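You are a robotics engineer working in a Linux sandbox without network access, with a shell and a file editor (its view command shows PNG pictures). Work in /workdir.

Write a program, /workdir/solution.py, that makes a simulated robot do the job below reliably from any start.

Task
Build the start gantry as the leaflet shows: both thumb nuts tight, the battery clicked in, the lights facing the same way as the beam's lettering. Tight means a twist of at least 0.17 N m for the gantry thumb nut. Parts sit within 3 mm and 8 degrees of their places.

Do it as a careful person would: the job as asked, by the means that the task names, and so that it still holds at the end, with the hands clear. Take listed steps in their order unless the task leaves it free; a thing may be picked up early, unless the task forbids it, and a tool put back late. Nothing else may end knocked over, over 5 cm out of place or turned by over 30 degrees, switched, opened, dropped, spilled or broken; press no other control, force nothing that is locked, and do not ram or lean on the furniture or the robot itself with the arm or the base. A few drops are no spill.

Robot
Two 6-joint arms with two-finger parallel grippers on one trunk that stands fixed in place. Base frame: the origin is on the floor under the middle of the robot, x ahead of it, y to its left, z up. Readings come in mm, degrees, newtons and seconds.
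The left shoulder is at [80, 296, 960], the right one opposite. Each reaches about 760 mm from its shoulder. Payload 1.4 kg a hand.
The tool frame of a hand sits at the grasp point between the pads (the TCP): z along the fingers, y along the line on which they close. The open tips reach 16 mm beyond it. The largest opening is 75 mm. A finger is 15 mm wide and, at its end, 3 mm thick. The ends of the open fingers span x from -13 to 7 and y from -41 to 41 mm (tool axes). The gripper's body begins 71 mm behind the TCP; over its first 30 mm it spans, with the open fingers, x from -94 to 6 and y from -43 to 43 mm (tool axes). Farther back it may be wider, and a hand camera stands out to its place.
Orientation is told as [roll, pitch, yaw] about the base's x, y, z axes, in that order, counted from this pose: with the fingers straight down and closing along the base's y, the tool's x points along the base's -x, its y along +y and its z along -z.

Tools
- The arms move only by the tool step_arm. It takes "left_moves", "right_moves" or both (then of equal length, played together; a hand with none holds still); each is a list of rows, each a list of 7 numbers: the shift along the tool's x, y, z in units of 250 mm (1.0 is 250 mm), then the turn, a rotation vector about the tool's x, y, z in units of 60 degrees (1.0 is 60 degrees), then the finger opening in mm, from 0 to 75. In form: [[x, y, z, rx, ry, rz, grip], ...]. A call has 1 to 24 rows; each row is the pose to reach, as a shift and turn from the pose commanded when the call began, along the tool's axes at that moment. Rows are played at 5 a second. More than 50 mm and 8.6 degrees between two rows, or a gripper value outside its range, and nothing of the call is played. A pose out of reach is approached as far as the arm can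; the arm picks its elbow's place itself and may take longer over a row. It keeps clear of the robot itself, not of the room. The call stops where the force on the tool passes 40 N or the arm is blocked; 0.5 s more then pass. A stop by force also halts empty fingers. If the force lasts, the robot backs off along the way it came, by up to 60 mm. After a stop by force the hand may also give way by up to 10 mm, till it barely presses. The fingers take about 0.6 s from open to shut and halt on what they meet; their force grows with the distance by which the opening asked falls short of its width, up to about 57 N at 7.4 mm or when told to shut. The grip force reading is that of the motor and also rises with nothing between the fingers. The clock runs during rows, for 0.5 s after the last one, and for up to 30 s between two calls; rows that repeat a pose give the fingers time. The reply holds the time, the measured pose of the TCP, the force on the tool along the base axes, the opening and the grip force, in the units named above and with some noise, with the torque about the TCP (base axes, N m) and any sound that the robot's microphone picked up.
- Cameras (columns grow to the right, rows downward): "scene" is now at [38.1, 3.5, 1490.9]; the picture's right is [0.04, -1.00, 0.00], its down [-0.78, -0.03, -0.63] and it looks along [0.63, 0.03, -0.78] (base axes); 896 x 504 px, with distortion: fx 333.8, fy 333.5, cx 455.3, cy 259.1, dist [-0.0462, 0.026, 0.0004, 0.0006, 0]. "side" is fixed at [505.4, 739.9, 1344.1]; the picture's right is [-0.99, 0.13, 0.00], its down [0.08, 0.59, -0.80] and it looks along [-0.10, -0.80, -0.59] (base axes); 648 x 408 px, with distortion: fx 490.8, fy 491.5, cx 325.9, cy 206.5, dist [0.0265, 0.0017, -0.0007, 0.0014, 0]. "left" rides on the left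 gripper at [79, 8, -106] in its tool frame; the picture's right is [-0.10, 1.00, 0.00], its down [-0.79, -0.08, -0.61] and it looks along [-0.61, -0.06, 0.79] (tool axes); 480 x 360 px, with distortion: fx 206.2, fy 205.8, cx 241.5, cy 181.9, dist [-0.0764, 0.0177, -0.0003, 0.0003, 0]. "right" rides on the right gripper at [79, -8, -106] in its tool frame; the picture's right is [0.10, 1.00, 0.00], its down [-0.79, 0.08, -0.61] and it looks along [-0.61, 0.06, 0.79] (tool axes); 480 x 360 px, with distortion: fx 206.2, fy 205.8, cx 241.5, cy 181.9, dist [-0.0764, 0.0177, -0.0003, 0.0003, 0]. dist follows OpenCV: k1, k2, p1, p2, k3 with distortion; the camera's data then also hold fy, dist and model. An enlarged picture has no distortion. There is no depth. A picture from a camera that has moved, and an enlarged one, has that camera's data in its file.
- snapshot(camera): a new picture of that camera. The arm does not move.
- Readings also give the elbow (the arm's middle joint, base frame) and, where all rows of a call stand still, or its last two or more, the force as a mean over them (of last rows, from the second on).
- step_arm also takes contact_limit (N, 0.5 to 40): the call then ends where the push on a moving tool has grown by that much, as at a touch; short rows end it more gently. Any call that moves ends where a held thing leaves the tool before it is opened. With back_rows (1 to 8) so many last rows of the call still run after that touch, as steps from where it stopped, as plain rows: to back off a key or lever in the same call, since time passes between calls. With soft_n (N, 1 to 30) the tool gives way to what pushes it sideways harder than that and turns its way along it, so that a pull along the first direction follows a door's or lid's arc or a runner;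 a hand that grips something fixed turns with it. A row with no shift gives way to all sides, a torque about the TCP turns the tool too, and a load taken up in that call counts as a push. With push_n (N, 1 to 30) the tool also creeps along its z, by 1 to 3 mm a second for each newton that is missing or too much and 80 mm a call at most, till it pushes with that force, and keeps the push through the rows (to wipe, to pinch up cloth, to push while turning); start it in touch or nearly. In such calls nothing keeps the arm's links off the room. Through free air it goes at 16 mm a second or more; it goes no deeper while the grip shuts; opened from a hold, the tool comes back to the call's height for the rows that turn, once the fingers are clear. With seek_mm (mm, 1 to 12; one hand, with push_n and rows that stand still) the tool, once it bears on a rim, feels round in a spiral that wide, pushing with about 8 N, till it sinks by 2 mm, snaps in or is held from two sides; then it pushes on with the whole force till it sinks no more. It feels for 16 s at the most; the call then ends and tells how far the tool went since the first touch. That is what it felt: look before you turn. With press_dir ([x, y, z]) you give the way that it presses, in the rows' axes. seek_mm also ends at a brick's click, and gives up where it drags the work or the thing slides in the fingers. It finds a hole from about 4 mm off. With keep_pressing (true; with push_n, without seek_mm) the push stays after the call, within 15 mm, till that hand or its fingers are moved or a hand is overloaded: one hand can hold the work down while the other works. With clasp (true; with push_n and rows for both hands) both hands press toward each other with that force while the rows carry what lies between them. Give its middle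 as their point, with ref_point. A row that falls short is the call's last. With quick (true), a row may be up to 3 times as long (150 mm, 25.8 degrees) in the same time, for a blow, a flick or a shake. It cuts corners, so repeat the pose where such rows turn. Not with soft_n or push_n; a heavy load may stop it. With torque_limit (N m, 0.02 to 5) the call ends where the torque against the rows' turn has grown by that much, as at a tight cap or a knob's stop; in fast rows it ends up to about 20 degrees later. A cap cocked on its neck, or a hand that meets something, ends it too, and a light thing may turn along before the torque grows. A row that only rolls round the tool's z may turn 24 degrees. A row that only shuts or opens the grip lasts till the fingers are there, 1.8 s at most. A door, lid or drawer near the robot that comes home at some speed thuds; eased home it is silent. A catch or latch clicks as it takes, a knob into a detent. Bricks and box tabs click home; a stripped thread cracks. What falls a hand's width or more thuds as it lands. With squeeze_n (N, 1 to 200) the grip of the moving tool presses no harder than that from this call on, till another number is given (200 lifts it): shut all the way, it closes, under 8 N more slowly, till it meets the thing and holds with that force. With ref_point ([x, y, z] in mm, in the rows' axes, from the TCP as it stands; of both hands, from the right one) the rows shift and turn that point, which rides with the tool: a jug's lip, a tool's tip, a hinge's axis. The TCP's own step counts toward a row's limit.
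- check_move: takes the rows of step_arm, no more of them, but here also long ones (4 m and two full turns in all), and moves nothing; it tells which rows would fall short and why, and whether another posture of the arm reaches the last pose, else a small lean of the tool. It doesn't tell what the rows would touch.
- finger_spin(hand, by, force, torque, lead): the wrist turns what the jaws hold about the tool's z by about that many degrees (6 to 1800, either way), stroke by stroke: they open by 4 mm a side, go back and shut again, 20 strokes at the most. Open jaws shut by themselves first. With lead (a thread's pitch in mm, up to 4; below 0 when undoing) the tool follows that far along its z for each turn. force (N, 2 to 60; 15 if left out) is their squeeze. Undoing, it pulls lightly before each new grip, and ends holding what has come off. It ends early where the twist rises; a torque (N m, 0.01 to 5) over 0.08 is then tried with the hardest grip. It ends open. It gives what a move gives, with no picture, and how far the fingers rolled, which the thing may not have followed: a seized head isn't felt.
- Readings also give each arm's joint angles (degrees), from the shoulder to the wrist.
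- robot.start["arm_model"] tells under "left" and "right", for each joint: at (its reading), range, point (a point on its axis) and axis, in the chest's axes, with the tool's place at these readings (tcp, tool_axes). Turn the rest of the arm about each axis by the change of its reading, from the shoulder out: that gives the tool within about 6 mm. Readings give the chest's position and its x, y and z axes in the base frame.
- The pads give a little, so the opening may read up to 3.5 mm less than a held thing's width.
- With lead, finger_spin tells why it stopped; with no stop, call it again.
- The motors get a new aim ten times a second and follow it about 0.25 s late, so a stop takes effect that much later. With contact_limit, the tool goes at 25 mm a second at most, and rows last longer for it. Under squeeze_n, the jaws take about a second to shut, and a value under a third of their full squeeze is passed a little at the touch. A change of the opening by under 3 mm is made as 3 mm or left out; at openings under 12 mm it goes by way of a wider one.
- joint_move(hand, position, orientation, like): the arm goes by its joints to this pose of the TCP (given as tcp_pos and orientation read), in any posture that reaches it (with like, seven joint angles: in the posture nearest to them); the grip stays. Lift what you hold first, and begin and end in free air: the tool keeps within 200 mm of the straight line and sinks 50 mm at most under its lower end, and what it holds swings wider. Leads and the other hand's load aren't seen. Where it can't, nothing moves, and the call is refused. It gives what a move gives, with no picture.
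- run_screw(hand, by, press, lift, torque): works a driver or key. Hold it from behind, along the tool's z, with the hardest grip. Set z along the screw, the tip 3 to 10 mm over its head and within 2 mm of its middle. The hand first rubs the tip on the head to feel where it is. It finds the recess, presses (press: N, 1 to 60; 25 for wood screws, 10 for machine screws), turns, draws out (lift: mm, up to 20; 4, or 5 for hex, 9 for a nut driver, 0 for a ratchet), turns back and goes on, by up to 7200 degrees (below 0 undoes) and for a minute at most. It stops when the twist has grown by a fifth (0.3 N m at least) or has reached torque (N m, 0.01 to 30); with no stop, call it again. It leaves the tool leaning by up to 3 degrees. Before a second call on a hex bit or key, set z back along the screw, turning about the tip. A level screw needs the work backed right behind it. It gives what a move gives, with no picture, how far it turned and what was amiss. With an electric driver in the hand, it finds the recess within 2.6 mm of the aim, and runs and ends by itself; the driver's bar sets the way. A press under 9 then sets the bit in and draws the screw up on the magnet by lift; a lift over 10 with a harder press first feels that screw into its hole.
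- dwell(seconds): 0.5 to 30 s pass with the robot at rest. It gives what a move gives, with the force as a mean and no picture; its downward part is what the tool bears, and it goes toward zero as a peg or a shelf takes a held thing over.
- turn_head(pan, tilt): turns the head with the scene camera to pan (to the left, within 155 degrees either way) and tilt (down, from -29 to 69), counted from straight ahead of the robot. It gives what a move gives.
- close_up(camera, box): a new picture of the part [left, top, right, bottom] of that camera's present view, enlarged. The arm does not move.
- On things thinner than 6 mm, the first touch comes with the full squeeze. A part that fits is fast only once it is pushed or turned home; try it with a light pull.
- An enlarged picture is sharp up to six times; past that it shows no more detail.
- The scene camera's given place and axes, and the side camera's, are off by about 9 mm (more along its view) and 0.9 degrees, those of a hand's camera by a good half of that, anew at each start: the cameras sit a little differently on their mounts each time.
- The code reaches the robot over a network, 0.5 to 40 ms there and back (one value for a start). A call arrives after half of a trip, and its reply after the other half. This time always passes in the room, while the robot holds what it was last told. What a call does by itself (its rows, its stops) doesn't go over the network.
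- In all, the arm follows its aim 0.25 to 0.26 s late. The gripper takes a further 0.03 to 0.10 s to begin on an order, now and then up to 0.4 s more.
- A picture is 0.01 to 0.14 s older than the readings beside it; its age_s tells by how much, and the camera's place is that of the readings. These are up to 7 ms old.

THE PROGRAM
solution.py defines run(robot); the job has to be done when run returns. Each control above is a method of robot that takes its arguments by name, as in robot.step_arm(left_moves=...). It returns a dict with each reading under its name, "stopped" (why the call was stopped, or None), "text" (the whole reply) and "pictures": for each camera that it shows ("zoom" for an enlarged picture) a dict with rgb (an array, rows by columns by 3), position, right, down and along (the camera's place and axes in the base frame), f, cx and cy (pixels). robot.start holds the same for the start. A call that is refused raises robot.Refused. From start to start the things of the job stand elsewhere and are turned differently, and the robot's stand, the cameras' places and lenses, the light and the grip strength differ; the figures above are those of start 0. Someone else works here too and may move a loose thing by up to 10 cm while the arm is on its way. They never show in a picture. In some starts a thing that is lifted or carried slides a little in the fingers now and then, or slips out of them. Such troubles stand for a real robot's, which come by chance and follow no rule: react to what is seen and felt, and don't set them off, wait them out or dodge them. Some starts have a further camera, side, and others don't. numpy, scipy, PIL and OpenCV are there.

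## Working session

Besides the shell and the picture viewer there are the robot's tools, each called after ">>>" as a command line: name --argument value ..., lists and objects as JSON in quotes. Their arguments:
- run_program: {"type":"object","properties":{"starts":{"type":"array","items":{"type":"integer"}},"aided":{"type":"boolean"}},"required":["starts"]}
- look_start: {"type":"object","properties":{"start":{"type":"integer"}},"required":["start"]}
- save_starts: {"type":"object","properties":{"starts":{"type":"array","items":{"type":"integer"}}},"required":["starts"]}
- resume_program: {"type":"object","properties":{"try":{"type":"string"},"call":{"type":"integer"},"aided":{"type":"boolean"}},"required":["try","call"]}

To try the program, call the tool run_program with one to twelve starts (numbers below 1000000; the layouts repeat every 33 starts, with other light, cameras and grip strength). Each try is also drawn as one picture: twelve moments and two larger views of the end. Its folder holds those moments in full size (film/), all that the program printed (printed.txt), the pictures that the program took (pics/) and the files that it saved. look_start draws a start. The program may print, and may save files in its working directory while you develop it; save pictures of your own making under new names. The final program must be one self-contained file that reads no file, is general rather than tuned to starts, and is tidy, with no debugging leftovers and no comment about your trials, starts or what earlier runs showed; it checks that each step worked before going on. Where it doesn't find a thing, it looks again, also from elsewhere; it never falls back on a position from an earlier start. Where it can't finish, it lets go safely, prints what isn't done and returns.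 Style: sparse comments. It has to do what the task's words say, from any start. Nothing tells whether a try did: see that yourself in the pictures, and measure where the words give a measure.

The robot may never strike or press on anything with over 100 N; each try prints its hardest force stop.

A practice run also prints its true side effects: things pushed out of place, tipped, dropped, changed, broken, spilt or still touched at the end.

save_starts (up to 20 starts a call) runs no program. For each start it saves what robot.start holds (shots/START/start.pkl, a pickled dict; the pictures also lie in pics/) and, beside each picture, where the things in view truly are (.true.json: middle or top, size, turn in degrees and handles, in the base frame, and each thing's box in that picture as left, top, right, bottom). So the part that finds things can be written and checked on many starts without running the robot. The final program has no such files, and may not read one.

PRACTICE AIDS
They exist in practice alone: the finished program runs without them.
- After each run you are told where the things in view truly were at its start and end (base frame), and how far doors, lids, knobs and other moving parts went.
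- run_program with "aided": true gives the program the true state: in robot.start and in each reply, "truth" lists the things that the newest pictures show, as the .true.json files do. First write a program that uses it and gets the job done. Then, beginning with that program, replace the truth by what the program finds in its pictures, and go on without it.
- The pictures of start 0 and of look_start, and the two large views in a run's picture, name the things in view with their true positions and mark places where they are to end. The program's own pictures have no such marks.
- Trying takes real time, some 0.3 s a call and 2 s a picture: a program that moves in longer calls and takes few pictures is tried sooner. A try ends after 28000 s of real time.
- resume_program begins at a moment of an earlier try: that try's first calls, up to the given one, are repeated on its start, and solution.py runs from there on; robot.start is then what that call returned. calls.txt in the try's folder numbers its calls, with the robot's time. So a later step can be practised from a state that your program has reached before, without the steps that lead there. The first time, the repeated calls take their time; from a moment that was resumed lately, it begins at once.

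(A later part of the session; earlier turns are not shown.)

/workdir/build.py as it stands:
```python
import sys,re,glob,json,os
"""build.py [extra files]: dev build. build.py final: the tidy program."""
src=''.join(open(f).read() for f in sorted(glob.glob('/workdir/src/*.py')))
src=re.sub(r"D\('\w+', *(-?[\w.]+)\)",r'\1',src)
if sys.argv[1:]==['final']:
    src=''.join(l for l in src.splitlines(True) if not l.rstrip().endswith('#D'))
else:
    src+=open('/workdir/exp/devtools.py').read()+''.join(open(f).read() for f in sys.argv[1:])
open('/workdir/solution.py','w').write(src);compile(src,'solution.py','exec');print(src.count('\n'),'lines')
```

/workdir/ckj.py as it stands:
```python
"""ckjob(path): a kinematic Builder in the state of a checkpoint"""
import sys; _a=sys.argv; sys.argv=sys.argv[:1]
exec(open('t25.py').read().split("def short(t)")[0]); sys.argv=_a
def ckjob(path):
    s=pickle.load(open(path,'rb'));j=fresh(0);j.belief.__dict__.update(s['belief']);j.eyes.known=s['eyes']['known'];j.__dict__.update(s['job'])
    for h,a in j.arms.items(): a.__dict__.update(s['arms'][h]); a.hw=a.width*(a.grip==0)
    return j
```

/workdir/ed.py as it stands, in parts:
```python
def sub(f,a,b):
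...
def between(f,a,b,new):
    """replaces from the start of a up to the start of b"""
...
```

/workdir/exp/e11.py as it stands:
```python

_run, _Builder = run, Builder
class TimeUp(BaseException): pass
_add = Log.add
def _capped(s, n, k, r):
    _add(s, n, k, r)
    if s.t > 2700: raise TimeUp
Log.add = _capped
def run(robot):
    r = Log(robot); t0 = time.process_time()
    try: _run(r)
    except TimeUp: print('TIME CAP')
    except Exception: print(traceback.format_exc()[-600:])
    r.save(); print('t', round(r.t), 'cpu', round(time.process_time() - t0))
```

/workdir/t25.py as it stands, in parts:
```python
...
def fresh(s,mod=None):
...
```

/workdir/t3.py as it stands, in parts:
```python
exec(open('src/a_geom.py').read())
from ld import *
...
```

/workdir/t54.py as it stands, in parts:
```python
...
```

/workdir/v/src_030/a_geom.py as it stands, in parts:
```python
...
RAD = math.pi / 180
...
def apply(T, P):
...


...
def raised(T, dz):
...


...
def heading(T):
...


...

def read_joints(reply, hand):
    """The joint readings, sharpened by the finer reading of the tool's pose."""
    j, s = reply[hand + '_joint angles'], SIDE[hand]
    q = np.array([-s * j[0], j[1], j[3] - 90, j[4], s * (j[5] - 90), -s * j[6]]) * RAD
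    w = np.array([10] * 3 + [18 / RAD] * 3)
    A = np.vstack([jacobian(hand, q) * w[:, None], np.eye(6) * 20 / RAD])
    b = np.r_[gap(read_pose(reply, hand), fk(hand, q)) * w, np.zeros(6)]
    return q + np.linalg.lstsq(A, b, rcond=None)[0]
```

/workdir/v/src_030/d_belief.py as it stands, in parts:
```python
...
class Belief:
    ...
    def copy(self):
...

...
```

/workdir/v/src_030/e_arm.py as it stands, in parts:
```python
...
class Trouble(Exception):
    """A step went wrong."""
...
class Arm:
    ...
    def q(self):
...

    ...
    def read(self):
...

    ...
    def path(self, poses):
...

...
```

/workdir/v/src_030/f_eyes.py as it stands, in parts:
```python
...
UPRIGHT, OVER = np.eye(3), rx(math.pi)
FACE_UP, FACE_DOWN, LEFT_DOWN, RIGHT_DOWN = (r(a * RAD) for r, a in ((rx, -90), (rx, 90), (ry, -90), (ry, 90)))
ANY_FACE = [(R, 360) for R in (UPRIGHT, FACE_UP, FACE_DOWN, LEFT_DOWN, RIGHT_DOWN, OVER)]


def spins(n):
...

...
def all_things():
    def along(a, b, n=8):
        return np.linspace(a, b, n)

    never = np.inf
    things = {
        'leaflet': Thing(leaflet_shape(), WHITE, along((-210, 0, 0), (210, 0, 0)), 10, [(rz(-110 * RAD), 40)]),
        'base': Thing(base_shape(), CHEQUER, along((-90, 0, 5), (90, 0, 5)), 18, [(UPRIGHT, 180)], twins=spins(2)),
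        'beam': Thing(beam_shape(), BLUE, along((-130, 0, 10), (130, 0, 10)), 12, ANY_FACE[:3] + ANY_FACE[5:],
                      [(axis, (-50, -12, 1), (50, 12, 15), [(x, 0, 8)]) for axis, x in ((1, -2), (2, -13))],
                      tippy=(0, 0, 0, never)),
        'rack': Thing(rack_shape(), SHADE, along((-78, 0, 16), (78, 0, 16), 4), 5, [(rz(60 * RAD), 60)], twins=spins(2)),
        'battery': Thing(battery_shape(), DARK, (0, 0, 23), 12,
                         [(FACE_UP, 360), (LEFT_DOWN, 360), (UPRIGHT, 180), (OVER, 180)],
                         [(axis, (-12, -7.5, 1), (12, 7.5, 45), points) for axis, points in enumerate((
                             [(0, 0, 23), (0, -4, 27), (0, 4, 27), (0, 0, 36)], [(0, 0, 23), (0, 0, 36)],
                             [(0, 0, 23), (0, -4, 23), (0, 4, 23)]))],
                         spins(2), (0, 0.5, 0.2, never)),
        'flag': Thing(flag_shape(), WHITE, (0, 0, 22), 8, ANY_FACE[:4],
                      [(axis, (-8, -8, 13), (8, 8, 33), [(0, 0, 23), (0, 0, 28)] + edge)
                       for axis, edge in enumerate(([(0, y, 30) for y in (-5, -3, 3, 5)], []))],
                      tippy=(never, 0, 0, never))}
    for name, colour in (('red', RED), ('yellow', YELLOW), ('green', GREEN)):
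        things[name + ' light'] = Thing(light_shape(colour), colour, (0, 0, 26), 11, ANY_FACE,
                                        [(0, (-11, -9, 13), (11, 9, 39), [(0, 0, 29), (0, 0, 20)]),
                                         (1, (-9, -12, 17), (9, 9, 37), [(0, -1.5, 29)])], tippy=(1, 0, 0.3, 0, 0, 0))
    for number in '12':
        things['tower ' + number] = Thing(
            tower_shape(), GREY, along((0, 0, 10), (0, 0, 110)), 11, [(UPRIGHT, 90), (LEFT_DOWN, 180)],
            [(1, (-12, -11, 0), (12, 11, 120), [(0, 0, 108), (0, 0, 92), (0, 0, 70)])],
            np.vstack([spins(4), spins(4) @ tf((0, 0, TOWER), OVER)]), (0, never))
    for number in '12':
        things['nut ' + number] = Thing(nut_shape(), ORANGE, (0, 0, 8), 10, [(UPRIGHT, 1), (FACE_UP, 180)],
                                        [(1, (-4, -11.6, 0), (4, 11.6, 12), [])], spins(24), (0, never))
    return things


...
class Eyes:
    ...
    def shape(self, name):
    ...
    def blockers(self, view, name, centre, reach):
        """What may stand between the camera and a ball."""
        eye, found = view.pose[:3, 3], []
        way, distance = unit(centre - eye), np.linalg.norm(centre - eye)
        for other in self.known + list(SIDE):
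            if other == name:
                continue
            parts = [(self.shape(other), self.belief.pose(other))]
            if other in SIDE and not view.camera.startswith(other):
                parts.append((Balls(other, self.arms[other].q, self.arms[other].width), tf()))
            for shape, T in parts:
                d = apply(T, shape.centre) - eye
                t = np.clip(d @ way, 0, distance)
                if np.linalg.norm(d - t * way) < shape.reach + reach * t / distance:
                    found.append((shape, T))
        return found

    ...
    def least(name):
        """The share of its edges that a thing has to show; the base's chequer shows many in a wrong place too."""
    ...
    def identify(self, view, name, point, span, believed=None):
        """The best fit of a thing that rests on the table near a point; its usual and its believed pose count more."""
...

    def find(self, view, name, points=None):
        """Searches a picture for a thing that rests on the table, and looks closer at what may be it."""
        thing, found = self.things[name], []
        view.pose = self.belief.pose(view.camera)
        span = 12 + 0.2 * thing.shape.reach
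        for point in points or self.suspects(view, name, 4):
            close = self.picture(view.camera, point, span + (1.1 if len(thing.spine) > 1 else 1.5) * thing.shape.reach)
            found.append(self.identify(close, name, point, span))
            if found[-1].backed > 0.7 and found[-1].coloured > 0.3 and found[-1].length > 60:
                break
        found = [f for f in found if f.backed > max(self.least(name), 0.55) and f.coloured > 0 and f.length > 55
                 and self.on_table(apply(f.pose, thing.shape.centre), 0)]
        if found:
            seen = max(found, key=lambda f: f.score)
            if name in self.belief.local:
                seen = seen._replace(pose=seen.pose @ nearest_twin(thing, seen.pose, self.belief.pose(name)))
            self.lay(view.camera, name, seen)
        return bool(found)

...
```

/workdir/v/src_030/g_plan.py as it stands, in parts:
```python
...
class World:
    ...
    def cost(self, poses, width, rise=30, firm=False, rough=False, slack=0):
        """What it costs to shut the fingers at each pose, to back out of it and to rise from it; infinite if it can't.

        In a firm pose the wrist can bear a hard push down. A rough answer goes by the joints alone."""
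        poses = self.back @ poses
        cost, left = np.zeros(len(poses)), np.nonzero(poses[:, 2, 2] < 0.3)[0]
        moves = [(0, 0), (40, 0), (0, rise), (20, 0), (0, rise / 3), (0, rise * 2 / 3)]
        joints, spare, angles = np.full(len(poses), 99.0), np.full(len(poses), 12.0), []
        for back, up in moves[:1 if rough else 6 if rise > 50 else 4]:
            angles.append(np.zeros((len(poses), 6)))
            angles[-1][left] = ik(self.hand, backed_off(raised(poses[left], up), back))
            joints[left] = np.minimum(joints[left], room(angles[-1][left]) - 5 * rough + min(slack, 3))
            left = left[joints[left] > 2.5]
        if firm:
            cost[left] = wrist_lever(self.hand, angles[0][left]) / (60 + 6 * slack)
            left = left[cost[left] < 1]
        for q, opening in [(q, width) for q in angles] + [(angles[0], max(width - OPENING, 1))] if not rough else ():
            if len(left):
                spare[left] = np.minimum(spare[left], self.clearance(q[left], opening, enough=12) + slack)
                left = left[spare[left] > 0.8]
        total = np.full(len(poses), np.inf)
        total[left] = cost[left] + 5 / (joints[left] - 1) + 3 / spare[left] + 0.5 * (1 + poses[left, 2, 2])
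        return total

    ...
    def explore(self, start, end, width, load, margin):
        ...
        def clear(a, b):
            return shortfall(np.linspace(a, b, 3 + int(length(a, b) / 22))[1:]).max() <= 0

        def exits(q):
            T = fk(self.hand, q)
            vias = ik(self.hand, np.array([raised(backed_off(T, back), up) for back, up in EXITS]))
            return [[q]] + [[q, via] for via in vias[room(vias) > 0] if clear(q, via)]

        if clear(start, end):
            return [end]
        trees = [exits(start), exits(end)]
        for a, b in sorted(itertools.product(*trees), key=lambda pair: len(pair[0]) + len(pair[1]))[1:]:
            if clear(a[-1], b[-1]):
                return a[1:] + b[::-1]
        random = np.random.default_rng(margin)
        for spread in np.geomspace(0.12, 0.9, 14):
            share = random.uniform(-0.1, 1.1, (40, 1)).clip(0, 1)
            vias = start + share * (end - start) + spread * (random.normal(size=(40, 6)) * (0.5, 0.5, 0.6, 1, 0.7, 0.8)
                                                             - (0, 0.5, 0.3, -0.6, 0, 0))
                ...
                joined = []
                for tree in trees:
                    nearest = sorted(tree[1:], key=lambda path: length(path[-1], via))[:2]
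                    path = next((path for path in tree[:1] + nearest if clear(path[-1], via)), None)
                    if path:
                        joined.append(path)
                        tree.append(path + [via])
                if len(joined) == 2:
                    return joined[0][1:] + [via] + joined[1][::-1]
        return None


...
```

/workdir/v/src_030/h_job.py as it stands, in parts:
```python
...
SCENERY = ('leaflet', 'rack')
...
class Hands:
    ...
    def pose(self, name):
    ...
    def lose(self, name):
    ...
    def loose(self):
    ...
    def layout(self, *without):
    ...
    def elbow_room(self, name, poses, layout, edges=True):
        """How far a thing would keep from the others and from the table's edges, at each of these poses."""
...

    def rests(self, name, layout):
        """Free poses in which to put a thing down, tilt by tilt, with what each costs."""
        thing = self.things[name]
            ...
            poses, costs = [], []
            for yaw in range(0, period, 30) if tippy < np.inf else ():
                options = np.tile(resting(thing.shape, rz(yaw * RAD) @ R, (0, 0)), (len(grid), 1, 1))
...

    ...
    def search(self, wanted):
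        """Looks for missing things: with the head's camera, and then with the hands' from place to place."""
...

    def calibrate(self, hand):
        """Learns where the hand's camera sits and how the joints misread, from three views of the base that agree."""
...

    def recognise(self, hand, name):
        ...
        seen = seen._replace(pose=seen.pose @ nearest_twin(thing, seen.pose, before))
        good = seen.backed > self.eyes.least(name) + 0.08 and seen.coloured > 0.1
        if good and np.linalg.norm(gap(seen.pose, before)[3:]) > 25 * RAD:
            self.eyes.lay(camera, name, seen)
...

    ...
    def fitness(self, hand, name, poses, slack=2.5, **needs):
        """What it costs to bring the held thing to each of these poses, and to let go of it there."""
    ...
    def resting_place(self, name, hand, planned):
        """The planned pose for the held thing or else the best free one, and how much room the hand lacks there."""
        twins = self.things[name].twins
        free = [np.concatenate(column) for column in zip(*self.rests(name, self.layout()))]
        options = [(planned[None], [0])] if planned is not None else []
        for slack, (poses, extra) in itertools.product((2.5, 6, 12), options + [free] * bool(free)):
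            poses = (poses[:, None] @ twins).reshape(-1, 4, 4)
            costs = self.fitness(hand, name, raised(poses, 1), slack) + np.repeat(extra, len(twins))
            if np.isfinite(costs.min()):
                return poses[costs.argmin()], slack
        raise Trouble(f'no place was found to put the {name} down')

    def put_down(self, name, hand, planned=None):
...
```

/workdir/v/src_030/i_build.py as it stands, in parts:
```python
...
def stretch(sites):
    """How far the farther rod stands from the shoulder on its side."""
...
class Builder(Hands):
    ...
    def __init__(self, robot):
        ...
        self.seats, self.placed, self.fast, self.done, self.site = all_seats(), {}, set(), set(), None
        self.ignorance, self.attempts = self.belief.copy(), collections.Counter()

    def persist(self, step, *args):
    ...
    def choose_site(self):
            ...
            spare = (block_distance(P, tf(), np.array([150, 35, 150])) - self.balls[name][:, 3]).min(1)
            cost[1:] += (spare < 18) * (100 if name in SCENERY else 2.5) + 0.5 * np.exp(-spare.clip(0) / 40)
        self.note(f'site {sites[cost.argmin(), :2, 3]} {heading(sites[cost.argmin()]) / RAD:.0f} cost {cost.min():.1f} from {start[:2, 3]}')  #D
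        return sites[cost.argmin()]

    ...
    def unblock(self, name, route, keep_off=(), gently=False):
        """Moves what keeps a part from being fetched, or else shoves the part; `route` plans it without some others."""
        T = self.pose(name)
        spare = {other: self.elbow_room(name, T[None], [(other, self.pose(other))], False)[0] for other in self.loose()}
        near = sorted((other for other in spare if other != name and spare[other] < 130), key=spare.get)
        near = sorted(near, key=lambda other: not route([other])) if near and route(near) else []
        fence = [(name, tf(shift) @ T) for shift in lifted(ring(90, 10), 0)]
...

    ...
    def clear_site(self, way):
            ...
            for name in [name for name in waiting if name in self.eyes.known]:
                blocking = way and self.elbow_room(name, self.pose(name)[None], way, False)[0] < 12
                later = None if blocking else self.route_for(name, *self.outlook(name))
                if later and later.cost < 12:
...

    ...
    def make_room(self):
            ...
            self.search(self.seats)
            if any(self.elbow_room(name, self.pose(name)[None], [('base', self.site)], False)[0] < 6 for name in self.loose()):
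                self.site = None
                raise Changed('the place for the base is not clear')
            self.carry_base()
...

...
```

```bash
cd /workdir && cat > /tmp/p1.py <<'E'
from ed import *
sub('f_eyes.py','''    def find(self, view, name, points=None):
''','''    def taken(self, name, T):
        """Whether another known thing is where this one would be."""
        centres = [apply(self.belief.pose(other), self.shape(other).centre) for other in self.known if other != name]
        return any(np.linalg.norm(centre - apply(T, self.shape(name).centre)) < 16 for centre in centres)

    def find(self, view, name, points=None):
''')
sub('f_eyes.py','''            found.append(self.identify(close, name, point, span))
            if found[-1].backed > 0.7 and found[-1].coloured > 0.3 and found[-1].length > 60:
                break
''','''            seen = self.identify(close, name, point, span)
            if not self.taken(name, seen.pose):
                found.append(seen)
                if seen.backed > 0.7 and seen.coloured > 0.3 and seen.length > 60:
                    break
''')
sub('f_eyes.py','''    never = np.inf
''','')
sub('f_eyes.py','tippy=(0, 0, 0, never))','tippy=(0, 0, 0, LAST_RESORT))')
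sub('f_eyes.py','(0, 0.5, 0.2, never))','(0, 0.5, 0.2, LAST_RESORT))')
sub('f_eyes.py','tippy=(never, 0, 0, never))','tippy=(7, 0, 0, LAST_RESORT))')
sub('f_eyes.py','OVER)]), (0, never))','OVER)]), (0, LAST_RESORT))')
sub('f_eyes.py','spins(24), (0, never))','spins(24), (0, LAST_RESORT))')
sub('f_eyes.py','RIGHT_DOWN, OVER)]\n','RIGHT_DOWN, OVER)]\nLAST_RESORT = 30\n')
sub('h_job.py','''    def rests(self, name, layout):''','''    def rests(self, name, layout, any_tilt=False):''')
sub('h_job.py','if tippy < np.inf else ()','if any_tilt or tippy < LAST_RESORT else ()')
sub('h_job.py','''        good = seen.backed > self.eyes.least(name) + 0.08 and seen.coloured > 0.1
''','''        good = seen.backed > self.eyes.least(name) + 0.08 and seen.coloured > 0.1 and not self.eyes.taken(name, seen.pose)
''')
between('h_job.py','''        twins = self.things[name].twins
        free =''','''        raise Trouble(f'no place was found''','''        twins = self.things[name].twins
        for any_tilt in (False, True):
            free = [np.concatenate(column) for column in zip(*self.rests(name, self.layout(), any_tilt))]
            options = [(planned[None], [0])] if planned is not None else []
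            for slack, (poses, extra) in itertools.product((2.5, 6, 12), options + [free] * bool(free)):
                poses = (poses[:, None] @ twins).reshape(-1, 4, 4)
                costs = self.fitness(hand, name, raised(poses, 1), slack) + np.repeat(extra, len(twins))
                if np.isfinite(costs.min()):
                    return poses[costs.argmin()], slack
''')
sub('g_plan.py','''        total[left] = cost[left] + 5 /''','''        cost[left] += 6 / (0.5 + reserve(np.array(angles)[:, left]).min(0))
        total[left] = cost[left] + 5 /''')
sub('a_geom.py','''def read_joints(''','''def reserve(q):
    """By how many millimetres the arm could still stretch."""
    return 129 * (1 - np.cos(q[..., 2] + math.atan2(245, 60)))


def read_joints(''')
sub('g_plan.py','''        if clear(start, end):
            return [end]
''','''        def shortened(path):
            k = next((k for k in range(len(path) - 1, 1, -1) if clear(path[0], path[k])), 1)
            return path[k:k + 1] + (shortened(path[k:]) if k + 1 < len(path) else [])

        if clear(start, end):
            return [end]
''')
sub('g_plan.py','return joined[0][1:] + [via] + joined[1][::-1]','return shortened(joined[0] + [via] + joined[1][::-1])')
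sub('i_build.py','''        self.ignorance, self.attempts = self.belief.copy(), collections.Counter()
''','''        self.ignorance, self.attempts, self.stuck = self.belief.copy(), collections.Counter(), set()
''')
sub('i_build.py','''            cost[1:] += (spare < 18) * (100 if name in SCENERY else 2.5) + 0.5 * np.exp(-spare.clip(0) / 40)
''','''            price = 100 if name in SCENERY else 25 if name in self.stuck else 2.5
            cost[1:] += price * (spare < 18) + 0.5 * np.exp(-spare.clip(0) / 40)
''')
sub('i_build.py','''            if any(self.elbow_room(name, self.pose(name)[None], [('base', self.site)], False)[0] < 6 for name in self.loose()):
                self.site = None
''','''            if self.near([('base', self.site)], 6):
                self.stuck.update(self.near([('base', self.site)], 6))
                self.site = None
''')
sub('i_build.py','''        T = self.pose(name)
        spare = {other: self.elbow_room(name, T[None], [(other, self.pose(other))], False)[0] for other in self.loose()}
        near = sorted((other for other in spare if other != name and spare[other] < 130), key=spare.get)
''','''        T = self.pose(name)
        near = [other for other in self.near([(name, T)], 130) if other != name]
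''')
sub('i_build.py','''                blocking = way and self.elbow_room(name, self.pose(name)[None], way, False)[0] < 12
''','''                blocking = name in self.near(way, 12)
''')
sub('h_job.py','''    def rests(self, name, layout, any_tilt''','''    def near(self, layout, distance):
        """The loose things within a distance of those in a layout, the nearest first."""
        spare = {name: self.elbow_room(name, self.pose(name)[None], layout, False)[0] for name in self.loose()}
        return sorted((name for name in spare if spare[name] < distance), key=spare.get)

    def rests(self, name, layout, any_tilt''')
sub('i_build.py','''                    continue
                raise Trouble(f'no way was found to bring''','''                    continue
                self.find_afresh(self.near([(name, self.pose(name))], 80))
                raise Trouble(f'no way was found to bring''')
sub('h_job.py','''    def calibrate(self, hand):''','''    def find_afresh(self, names):
        for name in names:
            self.lose(name)
        self.search(names)

    def calibrate(self, hand):''')
E
python3 /tmp/p1.py 2>&1 || PYTHONPATH=. python3 /tmp/p1.py; cat ed.py; cat all25.sh; grep -n "never" src/*.py
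```

```text
def sub(f,a,b):
    f='/workdir/src/'+f if '/' not in f else f
    s=open(f).read(); assert s.count(a)==1,(f,s.count(a),a); open(f,'w').write(s.replace(a,b))
def between(f,a,b,new):
    """replaces from the start of a up to the start of b"""
    f='/workdir/src/'+f if '/' not in f else f
    s=open(f).read(); assert s.count(a)==1,(f,s.count(a),a); i=s.index(a); j=s.index(b,i+1) if b else len(s); open(f,'w').write(s[:i]+new+s[j:])
#!/bin/bash
# all25.sh [suffix]: offline run of all layouts
export OMP_NUM_THREADS=1 OPENBLAS_NUM_THREADS=1
timeout 570 python3 t25.py $(for s in $(seq 0 2 32); do echo $s$1; done) > v/a.txt 2>&1 &
timeout 570 python3 t25.py $(for s in $(seq 1 2 32); do echo $s$1; done) > v/b.txt 2>&1; wait
cat v/a.txt v/b.txt | sort -n | sed -E 's/no way was found to bring the/noway/g; s/ to its place//g; s/TROUBLE/T/g' > v/c.txt
grep ' ok .*\[\]' v/c.txt | awk '{printf "%s(%s,%ss) ",$1,$4,$6}'; echo; grep -v ' ok .*\[\]' v/c.txt | cut -c1-260
```

```bash
cd /workdir && grep -c "def taken\|def near\|def reserve\|def shortened\|def find_afresh" src/*.py; timeout 100 python3 t25.py -v 65 | cut -c1-900; python3 t54.py | sed -n '13,14p'
```

```text
src/a_geom.py:1
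src/b_shapes.py:0
src/c_vision.py:0
src/d_belief.py:0
src/e_arm.py:0
src/f_eyes.py:2
src/g_plan.py:1
src/h_job.py:2
src/i_build.py:0
65 FAIL the nut 2 was not found picks 7 cpu 16 ['site [380 30.] 90 13 from [525 145]', 'site beam [37 38]', 'staging beam b1 later None L 6 to [400 340 740.]', 'staging green b1 later None R 5 to [ 459 -378 740 ]', 'staging flag b1 later None R 12 to [ 545 -340 740 ]', 'tower 1: L 1 t45', 'tower 2: L 1 t30', 'beam: L 2 t15', 'nut 1: L 2 t15', 'screw L 242', 'TROUBLE the nut 2 was not found']
5.2731588421435465 [[ -0.08  -1.     0.04 423.77]
 [ -0.86   0.09   0.5  118.52]
```

```bash
cd /workdir && ./all25.sh
```

```text
1(13,25s) 2(14,11s) 4(15,20s) 5(14,31s) 6(16,19s) 7(12,12s) 8(14,12s) 9(12,10s) 10(15,15s) 11(16,18s) 12(15,15s) 13(14,9s) 14(15,16s) 15(16,21s) 16(13,13s) 17(11,7s) 18(14,15s) 19(14,18s) 20(12,11s) 21(15,24s) 22(13,14s) 23(15,22s) 25(13,20s) 26(13,16s) 27(14,17s) 28(13,11s) 29(12,9s) 30(13,19s) 31(15,21s) 32(14,27s) 
0 ok picks 16 cpu 18 ['leaving battery None', 'shove battery L 12 t55 by [-42 73 0 ] 4']
3 ok picks 16 cpu 11 ['leaving nut 2 None', 'shove nut 2 L 6 t55 by [-80 -46 0 ] 3']
24 ok picks 18 cpu 22 ['leaving beam None', 'leaving nut 1 None', 'shove beam L 5 t45 by [-80 46 0 ] 3', 'shove nut 1 L 6 t62 by [-80 46 0 ] 3']
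```

```bash
cd /workdir && ./all25.sh :1
```

```text
1:1(15,21s) 2:1(16,20s) 4:1(15,25s) 5:1(15,16s) 6:1(19,30s) 7:1(13,12s) 8:1(16,20s) 9:1(12,13s) 10:1(14,20s) 11:1(16,24s) 13:1(15,19s) 14:1(16,24s) 15:1(13,17s) 16:1(13,10s) 17:1(15,22s) 18:1(13,12s) 19:1(15,22s) 20:1(13,13s) 21:1(15,24s) 22:1(15,19s) 23:1(13,14s) 25:1(14,21s) 26:1(14,15s) 28:1(14,12s) 29:1(12,10s) 30:1(14,21s) 31:1(15,23s) 32:1(19,49s) 
0:1 ok picks 17 cpu 22 ['leaving battery None', 'shove battery L 12 t55 by [-42 73 0 ] 4']
3:1 ok picks 17 cpu 19 ['leaving nut 2 None', 'shove nut 2 L 19 t62 by [-45 0 0.] 4']
12:1 ok picks 16 cpu 28 ['leaving yellow 14']
24:1 ok picks 20 cpu 28 ['leaving beam None', 'leaving nut 1 None', 'shove beam L 5 t45 by [-80 46 0 ] 3', 'shove nut 1 L 6 t62 by [-80 46 0 ] 3']
27:1 FAIL the battery was not found picks 6 cpu 15 ['leaving battery None', 'T noway battery', 'T the battery was not found']
```

```bash
cd /workdir && ./all25.sh :2
```

```text
0:2(14,19s) 1:2(15,30s) 2:2(14,15s) 4:2(14,19s) 5:2(15,21s) 7:2(15,18s) 8:2(16,20s) 9:2(12,11s) 10:2(15,23s) 11:2(15,18s) 12:2(14,14s) 13:2(16,22s) 14:2(15,18s) 15:2(18,23s) 16:2(14,17s) 17:2(14,11s) 18:2(14,13s) 19:2(16,22s) 20:2(14,16s) 21:2(15,18s) 23:2(15,22s) 25:2(14,20s) 26:2(15,21s) 27:2(14,13s) 28:2(14,12s) 29:2(12,7s) 30:2(17,22s) 31:2(15,19s) 32:2(15,17s) 
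3:2 ok picks 16 cpu 14 ['leaving nut 2 None', 'shove nut 2 L 7 t62 by [-93 0 0.] 3']
6:2 ok picks 16 cpu 23 ['leaving flag 12']
22:2 ok picks 16 cpu 23 ['leaving yellow None', 'shove yellow R 4 t30 by [-93 0 0.] 3']
24:2 ok picks 16 cpu 16 ['leaving beam None', 'shove beam L 6 t45 by [-93 0 0.] 3']
```

```bash
cd /workdir && cat > t55.py <<'E'
exec(open('ckj.py').read())
j=fresh(27,1);print({n:(T[:3,3].round().tolist(),round(heading(T)/RAD)) for n,T in j.layout()});print(j.pose('battery').round(2))
j0=fresh(27);print(j0.pose('battery').round(2), j0.pose('table').round(2))
E
python3 t55.py; python3 build.py exp/e11.py; cp -r src v/src_031
```

```text
{'leaflet': ([624.0, 15.0, 740.0], -91), 'base': ([486.0, 29.0, 740.0], 99), 'beam': ([361.0, 85.0, 740.0], 81), 'rack': ([463.0, -287.0, 740.0], 89), 'battery': ([652.0, 165.0, 748.0], -36), 'flag': ([443.0, -463.0, 740.0], 155), 'red light': ([532.0, -298.0, 780.0], 53), 'yellow light': ([379.0, -292.0, 740.0], -81), 'green light': ([423.0, -386.0, 752.0], -75), 'tower 1': ([504.0, 344.0, 740.0], 126), 'tower 2': ([578.0, 250.0, 740.0], -9), 'nut 1': ([450.0, 298.0, 739.0], -8), 'nut 2': ([352.0, 401.0, 739.0], 3)}
[[  0.81   0.     0.59 652.47]
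 [ -0.59   0.     0.81 165.04]
 [  0.    -1.     0.   748.5 ]
 [  0.     0.     0.     1.  ]]
[[ -0.19  -0.02  -0.98 602.14]
 [  0.98   0.02  -0.19 153.34]
 [  0.02  -1.     0.01 748.  ]
 [  0.     0.     0.     1.  ]] [[   1.      0.02   -0.    789.84]
 [  -0.02    1.      0.   -605.94]
 [   0.     -0.      1.    740.  ]
 [   0.      0.      0.      1.  ]]
2980 lines
```

>>> run_program --starts '[49,59,65,66,67,68,73,75,82,90,92,98]'

```text
start 49: the program ran to its end; ended at 1318 s after 1118 calls; force stops 0; side effects: none; picture: runs/031_start49/film.png
truly, at the start (base frame, mm): gantry base middle [494.0, 16.0, 820.0], turned -87.0 degrees; gantry beam middle [418.0, -110.0, 751.0], turned -91.0 degrees; truss tower middle [568.0, 214.0, 800.0], turned -104.0 degrees; truss tower middle [580.0, 152.0, 800.0], turned -83.0 degrees; red start light middle [555.0, -320.0, 760.0], turned -115.0 degrees; yellow start light middle [333.0, -123.0, 760.0], turned -105.0 degrees; green start light middle [486.0, -187.0, 760.0], turned 134.0 degrees; chequered flag middle [332.0, -237.0, 784.0], turned 25.0 degrees; gantry thumb nut middle [583.0, 79.0, 746.0], turned -119.0 degrees; gantry thumb nut middle [510.0, 302.0, 746.0], turned -85.0 degrees; block battery middle [366.0, 163.0, 749.0], turned -131.0 degrees; start gantry leaflet middle [700.0, -8.0, 883.0], turned -89.0 degrees
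truly, at the end (base frame, mm): gantry base middle [401.0, -32.0, 820.0], turned -86.0 degrees; gantry beam middle [400.0, -32.0, 878.0], turned -86.0 degrees; truss tower middle [392.0, 92.0, 807.0], turned -86.0 degrees; truss tower middle [410.0, -157.0, 807.0], turned -86.0 degrees; red start light middle [397.0, -2.0, 891.0], turned -85.0 degrees; yellow start light middle [399.0, -32.0, 891.0], turned -86.0 degrees; green start light middle [401.0, -62.0, 891.0], turned -85.0 degrees; chequered flag middle [407.0, -118.0, 915.0], turned -85.0 degrees; gantry thumb nut middle [410.0, -157.0, 889.0], turned -160.0 degrees; gantry thumb nut middle [392.0, 93.0, 889.0], turned -151.0 degrees; block battery middle [395.0, 40.0, 906.0], turned -86.0 degrees
truly, parts that move: pedal bin lid turns from 0 (shut) to 94 (open) degrees: -0 at the start, -0 to -0 on the way, -0 at the end
The gantry is built.
t 1316 cpu 79

start 59: the program ran to its end; ended at 1401 s after 1303 calls; force stops 0; side effects: none; picture: runs/031_start59/film.png
truly, at the start (base frame, mm): gantry base middle [480.0, 80.0, 820.0], turned -89.0 degrees; gantry beam middle [344.0, 132.0, 751.0], turned 94.0 degrees; truss tower middle [394.0, 340.0, 800.0], turned -75.0 degrees; truss tower middle [557.0, 405.0, 800.0], turned -67.0 degrees; red start light middle [452.0, -213.0, 760.0], turned 59.0 degrees; yellow start light middle [548.0, 26.0, 760.0], turned 179.0 degrees; green start light middle [509.0, -117.0, 760.0], turned 60.0 degrees; chequered flag middle [590.0, -229.0, 784.0], turned -42.0 degrees; gantry thumb nut middle [559.0, 350.0, 746.0], turned 155.0 degrees; gantry thumb nut middle [366.0, 412.0, 746.0], turned 83.0 degrees; block battery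 middle [270.0, 34.0, 749.0], turned 167.0 degrees
truly, at the end (base frame, mm): gantry base middle [432.0, 56.0, 820.0], turned -95.0 degrees; gantry beam middle [431.0, 55.0, 878.0], turned 85.0 degrees; truss tower middle [420.0, -69.0, 807.0], turned -95.0 degrees; truss tower middle [442.0, 181.0, 807.0], turned -95.0 degrees; red start light middle [430.0, 25.0, 891.0], turned 85.0 degrees; yellow start light middle [433.0, 55.0, 891.0], turned 85.0 degrees; green start light middle [435.0, 85.0, 891.0], turned 85.0 degrees; chequered flag middle [439.0, 141.0, 915.0], turned 84.0 degrees; gantry thumb nut middle [443.0, 180.0, 889.0], turned 129.0 degrees; gantry thumb nut middle [420.0, -69.0, 889.0], turned -71.0 degrees; block battery middle [425.0, -17.0, 906.0], turned -95.0 degrees
truly, parts that move: pedal bin lid turns from 0 (shut) to 94 (open) degrees: -0 at the start, -0 to -0 on the way, -0 at the end
The gantry is built.
t 1400 cpu 87

start 65: the program ran to its end; ended at 1470 s after 1274 calls; force stops 1, the hardest at 40 N; side effects: none; picture: runs/031_start65/film.png
truly, at the start (base frame, mm): gantry base middle [524.0, 148.0, 820.0], turned 73.0 degrees; gantry beam middle [399.0, 204.0, 751.0], turned -95.0 degrees; truss tower middle [656.0, 353.0, 800.0], turned -62.0 degrees; truss tower middle [505.0, 410.0, 800.0], turned -97.0 degrees; red start light middle [606.0, -265.0, 760.0], turned 143.0 degrees; yellow start light middle [539.0, -112.0, 760.0], turned 106.0 degrees; green start light middle [364.0, -10.0, 760.0], turned -154.0 degrees; chequered flag middle [356.0, -90.0, 784.0], turned 92.0 degrees; gantry thumb nut middle [359.0, 504.0, 746.0], turned 123.0 degrees; gantry thumb nut middle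 [338.0, 233.0, 746.0], turned -27.0 degrees; block battery middle [493.0, 340.0, 749.0], turned -77.0 degrees
truly, at the end (base frame, mm): gantry base middle [380.0, 21.0, 820.0], turned 88.0 degrees; gantry beam middle [380.0, 22.0, 878.0], turned 88.0 degrees; truss tower middle [384.0, 146.0, 807.0], turned -92.0 degrees; truss tower middle [376.0, -103.0, 807.0], turned 178.0 degrees; red start light middle [380.0, -8.0, 891.0], turned 86.0 degrees; yellow start light middle [381.0, 22.0, 891.0], turned 87.0 degrees; green start light middle [382.0, 52.0, 891.0], turned 87.0 degrees; chequered flag middle [383.0, 108.0, 915.0], turned 89.0 degrees; gantry thumb nut middle [376.0, -104.0, 889.0], turned 0.0 degrees; gantry thumb nut middle [384.0, 146.0, 889.0], turned -109.0 degrees; block battery middle [377.0, -51.0, 906.0], turned -92.0 degrees
truly, parts that move: pedal bin lid turns from 0 (shut) to 94 (open) degrees: -0 at the start, -0 to -0 on the way, -0 at the end
The gantry is built.
t 1468 cpu 78

start 66: the program ran to its end; ended at 1480 s after 1270 calls; force stops 0; side effects: none; picture: runs/031_start66/film.png
truly, at the start (base frame, mm): gantry base middle [612.0, 8.0, 820.0], turned 85.0 degrees; gantry beam middle [378.0, 90.0, 751.0], turned 92.0 degrees; truss tower middle [563.0, 258.0, 800.0], turned -83.0 degrees; truss tower middle [511.0, 310.0, 800.0], turned -111.0 degrees; red start light middle [457.0, 49.0, 760.0], turned -46.0 degrees; yellow start light middle [451.0, -163.0, 760.0], turned -83.0 degrees; green start light middle [507.0, -154.0, 760.0], turned -112.0 degrees; chequered flag middle [367.0, -207.0, 784.0], turned 73.0 degrees; gantry thumb nut middle [450.0, 309.0, 746.0], turned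 -62.0 degrees; gantry thumb nut middle [458.0, 193.0, 746.0], turned -8.0 degrees; block battery middle [730.0, 233.0, 749.0], turned -46.0 degrees
truly, at the end (base frame, mm): gantry base middle [389.0, 31.0, 820.0], turned 90.0 degrees; gantry beam middle [388.0, 30.0, 878.0], turned 90.0 degrees; truss tower middle [388.0, 156.0, 807.0], turned -90.0 degrees; truss tower middle [389.0, -94.0, 807.0], turned 91.0 degrees; red start light middle [390.0, 0.0, 891.0], turned 90.0 degrees; yellow start light middle [390.0, 30.0, 891.0], turned 90.0 degrees; green start light middle [390.0, 60.0, 891.0], turned 90.0 degrees; chequered flag middle [388.0, 116.0, 915.0], turned 90.0 degrees; gantry thumb nut middle [388.0, 156.0, 889.0], turned -93.0 degrees; gantry thumb nut middle [390.0, -94.0, 889.0], turned -2.0 degrees; block battery middle [389.0, -42.0, 906.0], turned -90.0 degrees
truly, parts that move: pedal bin lid turns from 0 (shut) to 94 (open) degrees: -0 at the start, -0 to -0 on the way, -0 at the end
The gantry is built.
t 1479 cpu 81

start 67: the program ran to its end; ended at 1572 s after 1400 calls; force stops 1, the hardest at 40 N; side effects: none; picture: runs/031_start67/film.png
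truly, at the start (base frame, mm): gantry base middle [579.0, 66.0, 820.0], turned 80.0 degrees; gantry beam middle [400.0, 202.0, 751.0], turned 91.0 degrees; truss tower middle [580.0, 254.0, 800.0], turned -93.0 degrees; truss tower middle [632.0, 346.0, 800.0], turned -93.0 degrees; red start light middle [464.0, -63.0, 760.0], turned -78.0 degrees; yellow start light middle [472.0, -271.0, 760.0], turned -106.0 degrees; green start light middle [464.0, 31.0, 760.0], turned 17.0 degrees; chequered flag middle [528.0, -158.0, 784.0], turned -116.0 degrees; gantry thumb nut middle [460.0, 112.0, 746.0], turned 41.0 degrees; gantry thumb nut middle [532.0, 319.0, 746.0], turned -136.0 degrees; block battery middle [403.0, 392.0, 749.0], turned 84.0 degrees
truly, at the end (base frame, mm): gantry base middle [397.0, 39.0, 820.0], turned 92.0 degrees; gantry beam middle [396.0, 40.0, 878.0], turned -88.0 degrees; truss tower middle [392.0, 165.0, 807.0], turned -88.0 degrees; truss tower middle [401.0, -85.0, 807.0], turned -178.0 degrees; red start light middle [393.0, 69.0, 891.0], turned -88.0 degrees; yellow start light middle [395.0, 40.0, 891.0], turned -87.0 degrees; green start light middle [396.0, 10.0, 891.0], turned -87.0 degrees; chequered flag middle [400.0, -46.0, 915.0], turned -86.0 degrees; gantry thumb nut middle [401.0, -86.0, 889.0], turned 55.0 degrees; gantry thumb nut middle [392.0, 164.0, 889.0], turned -171.0 degrees; block battery middle [394.0, 112.0, 906.0], turned -88.0 degrees
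truly, parts that move: pedal bin lid turns from 0 (shut) to 94 (open) degrees: -0 at the start, -0 to -0 on the way, -0 at the end
The gantry is built.
t 1571 cpu 102

start 68: the program ran to its end; ended at 1266 s after 1104 calls; force stops 0; side effects: none; picture: runs/031_start68/film.png
truly, at the start (base frame, mm): gantry base middle [486.0, 32.0, 820.0], turned -88.0 degrees; gantry beam middle [321.0, 0.0, 751.0], turned -95.0 degrees; truss tower middle [401.0, 181.0, 800.0], turned -127.0 degrees; truss tower middle [642.0, 275.0, 800.0], turned -87.0 degrees; red start light middle [382.0, -63.0, 760.0], turned 74.0 degrees; yellow start light middle [335.0, -201.0, 760.0], turned 123.0 degrees; green start light middle [270.0, -388.0, 760.0], turned -34.0 degrees; chequered flag middle [471.0, -222.0, 784.0], turned -114.0 degrees; gantry thumb nut middle [259.0, 84.0, 746.0], turned -178.0 degrees; gantry thumb nut middle [406.0, 68.0, 746.0], turned 154.0 degrees; block battery middle [424.0, 368.0, 749.0], turned 25.0 degrees; start gantry leaflet middle [634.0, -43.0, 883.0], turned -87.0 degrees
truly, at the end (base frame, mm): gantry base middle [345.0, 5.0, 820.0], turned -88.0 degrees; gantry beam middle [344.0, 5.0, 878.0], turned -88.0 degrees; truss tower middle [341.0, 130.0, 807.0], turned -178.0 degrees; truss tower middle [349.0, -120.0, 807.0], turned -178.0 degrees; red start light middle [342.0, 35.0, 891.0], turned -88.0 degrees; yellow start light middle [343.0, 5.0, 891.0], turned -88.0 degrees; green start light middle [344.0, -25.0, 891.0], turned -88.0 degrees; chequered flag middle [347.0, -81.0, 915.0], turned -88.0 degrees; gantry thumb nut middle [349.0, -120.0, 889.0], turned 81.0 degrees; gantry thumb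 nut middle [341.0, 130.0, 889.0], turned 100.0 degrees; block battery middle [342.0, 77.0, 906.0], turned 92.0 degrees
truly, parts that move: pedal bin lid turns from 0 (shut) to 94 (open) degrees: -0 at the start, -0 to -0 on the way, -0 at the end
The gantry is built.
t 1265 cpu 81

start 73: the program ran to its end; ended at 1702 s after 1509 calls; force stops 0; side effects: none; picture: runs/031_start73/film.png
truly, at the start (base frame, mm): gantry base middle [452.0, 15.0, 820.0], turned -88.0 degrees; gantry beam middle [269.0, 172.0, 751.0], turned -90.0 degrees; truss tower middle [418.0, 280.0, 800.0], turned -79.0 degrees; truss tower middle [656.0, 235.0, 800.0], turned -91.0 degrees; red start light middle [475.0, -263.0, 760.0], turned 160.0 degrees; yellow start light middle [536.0, -51.0, 760.0], turned 79.0 degrees; green start light middle [344.0, 2.0, 760.0], turned 6.0 degrees; chequered flag middle [352.0, -37.0, 784.0], turned 175.0 degrees; gantry thumb nut middle [368.0, 163.0, 746.0], turned -70.0 degrees; gantry thumb nut middle [530.0, 136.0, 746.0], turned -145.0 degrees; block battery middle [407.0, 378.0, 749.0], turned 36.0 degrees; start gantry leaflet middle [653.0, -31.0, 883.0], turned -91.0 degrees
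truly, at the end (base frame, mm): gantry base middle [423.0, 17.0, 820.0], turned -95.0 degrees; gantry beam middle [423.0, 17.0, 878.0], turned -95.0 degrees; truss tower middle [434.0, 141.0, 807.0], turned -95.0 degrees; truss tower middle [412.0, -107.0, 807.0], turned -95.0 degrees; red start light middle [424.0, 46.0, 891.0], turned -95.0 degrees; yellow start light middle [421.0, 17.0, 891.0], turned -95.0 degrees; green start light middle [419.0, -13.0, 891.0], turned -95.0 degrees; chequered flag middle [415.0, -69.0, 915.0], turned -96.0 degrees; gantry thumb nut middle [412.0, -107.0, 889.0], turned -76.0 degrees; gantry thumb nut middle [434.0, 142.0, 889.0], turned -87.0 degrees; block battery middle [430.0, 88.0, 906.0], turned -95.0 degrees
truly, parts that move: pedal bin lid turns from 0 (shut) to 94 (open) degrees: -0 at the start, -0 to -0 on the way, -0 at the end
The gantry is built.
t 1701 cpu 110

start 75: the program ran to its end; ended at 1336 s after 1144 calls; force stops 0; side effects: none; picture: runs/031_start75/film.png
truly, at the start (base frame, mm): gantry base middle [462.0, 33.0, 820.0], turned -86.0 degrees; gantry beam middle [313.0, 112.0, 751.0], turned -63.0 degrees; truss tower middle [420.0, 273.0, 800.0], turned -91.0 degrees; truss tower middle [624.0, 329.0, 800.0], turned -119.0 degrees; red start light middle [379.0, -398.0, 760.0], turned 105.0 degrees; yellow start light middle [332.0, -242.0, 760.0], turned 2.0 degrees; green start light middle [364.0, -183.0, 760.0], turned 69.0 degrees; chequered flag middle [391.0, -260.0, 784.0], turned -20.0 degrees; gantry thumb nut middle [529.0, 233.0, 746.0], turned 24.0 degrees; gantry thumb nut middle [350.0, 380.0, 746.0], turned -108.0 degrees; block battery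 middle [433.0, 326.0, 749.0], turned -2.0 degrees; start gantry leaflet middle [663.0, -50.0, 883.0], turned -91.0 degrees
truly, at the end (base frame, mm): gantry base middle [401.0, 13.0, 820.0], turned -93.0 degrees; gantry beam middle [400.0, 13.0, 878.0], turned 87.0 degrees; truss tower middle [406.0, 138.0, 807.0], turned -92.0 degrees; truss tower middle [395.0, -112.0, 807.0], turned 177.0 degrees; red start light middle [401.0, -17.0, 891.0], turned 87.0 degrees; yellow start light middle [402.0, 13.0, 891.0], turned 87.0 degrees; green start light middle [403.0, 43.0, 891.0], turned 88.0 degrees; chequered flag middle [405.0, 99.0, 915.0], turned 87.0 degrees; gantry thumb nut middle [406.0, 138.0, 889.0], turned 138.0 degrees; gantry thumb nut middle [395.0, -112.0, 889.0], turned 112.0 degrees; block battery middle [397.0, -59.0, 906.0], turned -93.0 degrees
truly, parts that move: pedal bin lid turns from 0 (shut) to 94 (open) degrees: -0 at the start, -0 to -0 on the way, -0 at the end
The gantry is built.
t 1335 cpu 78

start 82: the program ran to its end; ended at 1467 s after 1295 calls; force stops 0; side effects: none; picture: runs/031_start82/film.png
truly, at the start (base frame, mm): gantry base middle [494.0, 16.0, 820.0], turned -87.0 degrees; gantry beam middle [418.0, -110.0, 751.0], turned -91.0 degrees; truss tower middle [568.0, 214.0, 800.0], turned -104.0 degrees; truss tower middle [580.0, 152.0, 800.0], turned -83.0 degrees; red start light middle [555.0, -320.0, 760.0], turned -115.0 degrees; yellow start light middle [333.0, -123.0, 760.0], turned -105.0 degrees; green start light middle [486.0, -187.0, 760.0], turned 134.0 degrees; chequered flag middle [332.0, -237.0, 784.0], turned 25.0 degrees; gantry thumb nut middle [583.0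, 79.0, 746.0], turned -119.0 degrees; gantry thumb nut middle [510.0, 302.0, 746.0], turned -85.0 degrees; block battery middle [366.0, 163.0, 749.0], turned -131.0 degrees; start gantry leaflet middle [700.0, -8.0, 883.0], turned -89.0 degrees
truly, at the end (base frame, mm): gantry base middle [403.0, -32.0, 820.0], turned -85.0 degrees; gantry beam middle [403.0, -32.0, 878.0], turned -85.0 degrees; truss tower middle [393.0, 93.0, 807.0], turned -85.0 degrees; truss tower middle [413.0, -156.0, 807.0], turned -85.0 degrees; red start light middle [399.0, -3.0, 891.0], turned -85.0 degrees; yellow start light middle [401.0, -33.0, 891.0], turned -86.0 degrees; green start light middle [404.0, -62.0, 891.0], turned -85.0 degrees; chequered flag middle [410.0, -118.0, 915.0], turned -85.0 degrees; gantry thumb nut middle [393.0, 93.0, 889.0], turned -118.0 degrees; gantry thumb nut middle [413.0, -156.0, 889.0], turned 161.0 degrees; block battery middle [397.0, 39.0, 906.0], turned -86.0 degrees
truly, parts that move: pedal bin lid turns from 0 (shut) to 94 (open) degrees: -0 at the start, -0 to -0 on the way, -0 at the end
The gantry is built.
t 1466 cpu 88

start 90: the program ran to its end; ended at 927 s after 769 calls; force stops 0; side effects: none; picture: runs/031_start90/film.png
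truly, at the start (base frame, mm): gantry base middle [546.0, -39.0, 820.0], turned -89.0 degrees; gantry beam middle [617.0, 29.0, 751.0], turned -91.0 degrees; truss tower middle [657.0, 205.0, 800.0], turned -117.0 degrees; truss tower middle [525.0, 300.0, 800.0], turned -80.0 degrees; red start light middle [433.0, -206.0, 760.0], turned -110.0 degrees; yellow start light middle [481.0, -476.0, 752.0], turned -9.0 degrees; green start light middle [382.0, -241.0, 760.0], turned 61.0 degrees; chequered flag middle [423.0, -11.0, 784.0], turned -110.0 degrees; gantry thumb nut middle [447.0, 110.0, 746.0], turned -84.0 degrees; gantry thumb nut middle [761.0, 182.0, 746.0], turned -146.0 degrees; block battery middle [433.0, 175.0, 749.0], turned -11.0 degrees
truly, at the end (base frame, mm): gantry base middle [380.0, -21.0, 820.0], turned -88.0 degrees; gantry beam middle [379.0, -21.0, 878.0], turned 92.0 degrees; truss tower middle [376.0, 104.0, 807.0], turned -88.0 degrees; truss tower middle [383.0, -145.0, 807.0], turned -178.0 degrees; red start light middle [433.0, -206.0, 760.0], turned -110.0 degrees; yellow start light middle [481.0, -476.0, 752.0], turned -9.0 degrees; green start light middle [382.0, -241.0, 760.0], turned 61.0 degrees; chequered flag middle [394.0, 261.0, 749.0], turned 2.0 degrees; gantry thumb nut middle [509.0, 17.0, 752.0], turned 116.0 degrees; gantry thumb nut middle [376.0, 104.0, 889.0], turned -145.0 degrees; block battery middle [433.0, 175.0, 749.0], turned -11.0 degrees
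truly, parts that move: pedal bin lid turns from 0 (shut) to 94 (open) degrees: -0 at the start, -0 to -0 on the way, -0 at the end
Could not go on: no way was found to bring the nut 2 to its place.
Not done: nut 2, battery, red light, green light, yellow light, flag.
t 926 cpu 80

start 92: the program ran to its end; ended at 1411 s after 1305 calls; force stops 0; side effects: none; picture: runs/031_start92/film.png
truly, at the start (base frame, mm): gantry base middle [480.0, 80.0, 820.0], turned -89.0 degrees; gantry beam middle [344.0, 132.0, 751.0], turned 94.0 degrees; truss tower middle [394.0, 340.0, 800.0], turned -75.0 degrees; truss tower middle [557.0, 405.0, 800.0], turned -67.0 degrees; red start light middle [452.0, -213.0, 760.0], turned 59.0 degrees; yellow start light middle [548.0, 26.0, 760.0], turned 179.0 degrees; green start light middle [509.0, -117.0, 760.0], turned 60.0 degrees; chequered flag middle [590.0, -229.0, 784.0], turned -42.0 degrees; gantry thumb nut middle [559.0, 350.0, 746.0], turned 155.0 degrees; gantry thumb nut middle [366.0, 412.0, 746.0], turned 83.0 degrees; block battery middle [270.0, 34.0, 749.0], turned 167.0 degrees; start gantry leaflet middle [667.0, 52.0, 883.0], turned -90.0 degrees
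truly, at the end (base frame, mm): gantry base middle [431.0, 56.0, 820.0], turned -95.0 degrees; gantry beam middle [431.0, 55.0, 878.0], turned 85.0 degrees; truss tower middle [441.0, 181.0, 807.0], turned -95.0 degrees; truss tower middle [421.0, -69.0, 807.0], turned -95.0 degrees; red start light middle [430.0, 25.0, 891.0], turned 85.0 degrees; yellow start light middle [433.0, 55.0, 891.0], turned 84.0 degrees; green start light middle [435.0, 85.0, 891.0], turned 85.0 degrees; chequered flag middle [438.0, 141.0, 915.0], turned 85.0 degrees; gantry thumb nut middle [442.0, 180.0, 889.0], turned 122.0 degrees; gantry thumb nut middle [421.0, -69.0, 889.0], turned -72.0 degrees; block battery middle [425.0, -16.0, 906.0], turned -94.0 degrees
truly, parts that move: pedal bin lid turns from 0 (shut) to 94 (open) degrees: -0 at the start, -0 to -0 on the way, -0 at the end
The gantry is built.
t 1410 cpu 99

start 98: the program ran to its end; ended at 1311 s after 1127 calls; force stops 0; side effects: none; picture: runs/031_start98/film.png
truly, at the start (base frame, mm): gantry base middle [524.0, 148.0, 820.0], turned 73.0 degrees; gantry beam middle [399.0, 204.0, 751.0], turned -95.0 degrees; truss tower middle [656.0, 353.0, 800.0], turned -62.0 degrees; truss tower middle [505.0, 410.0, 800.0], turned -97.0 degrees; red start light middle [606.0, -265.0, 760.0], turned 143.0 degrees; yellow start light middle [539.0, -112.0, 760.0], turned 106.0 degrees; green start light middle [364.0, -10.0, 760.0], turned -154.0 degrees; chequered flag middle [356.0, -90.0, 784.0], turned 92.0 degrees; gantry thumb nut middle [359.0, 504.0, 746.0], turned 123.0 degrees; gantry thumb nut middle [338.0, 233.0, 746.0], turned -27.0 degrees; block battery middle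 [493.0, 340.0, 749.0], turned -77.0 degrees
truly, at the end (base frame, mm): gantry base middle [379.0, 23.0, 820.0], turned 89.0 degrees; gantry beam middle [379.0, 23.0, 878.0], turned -91.0 degrees; truss tower middle [382.0, 148.0, 807.0], turned -91.0 degrees; truss tower middle [377.0, -102.0, 807.0], turned 179.0 degrees; red start light middle [378.0, 53.0, 891.0], turned -90.0 degrees; yellow start light middle [377.0, 23.0, 891.0], turned -91.0 degrees; green start light middle [376.0, -7.0, 891.0], turned -91.0 degrees; chequered flag middle [377.0, -63.0, 915.0], turned -90.0 degrees; gantry thumb nut middle [377.0, -102.0, 889.0], turned -19.0 degrees; gantry thumb nut middle [382.0, 148.0, 889.0], turned -103.0 degrees; block battery middle [381.0, 95.0, 906.0], turned 89.0 degrees
truly, parts that move: pedal bin lid turns from 0 (shut) to 94 (open) degrees: -0 at the start, -0 to -0 on the way, -0 at the end
The gantry is built.
t 1310 cpu 75
```

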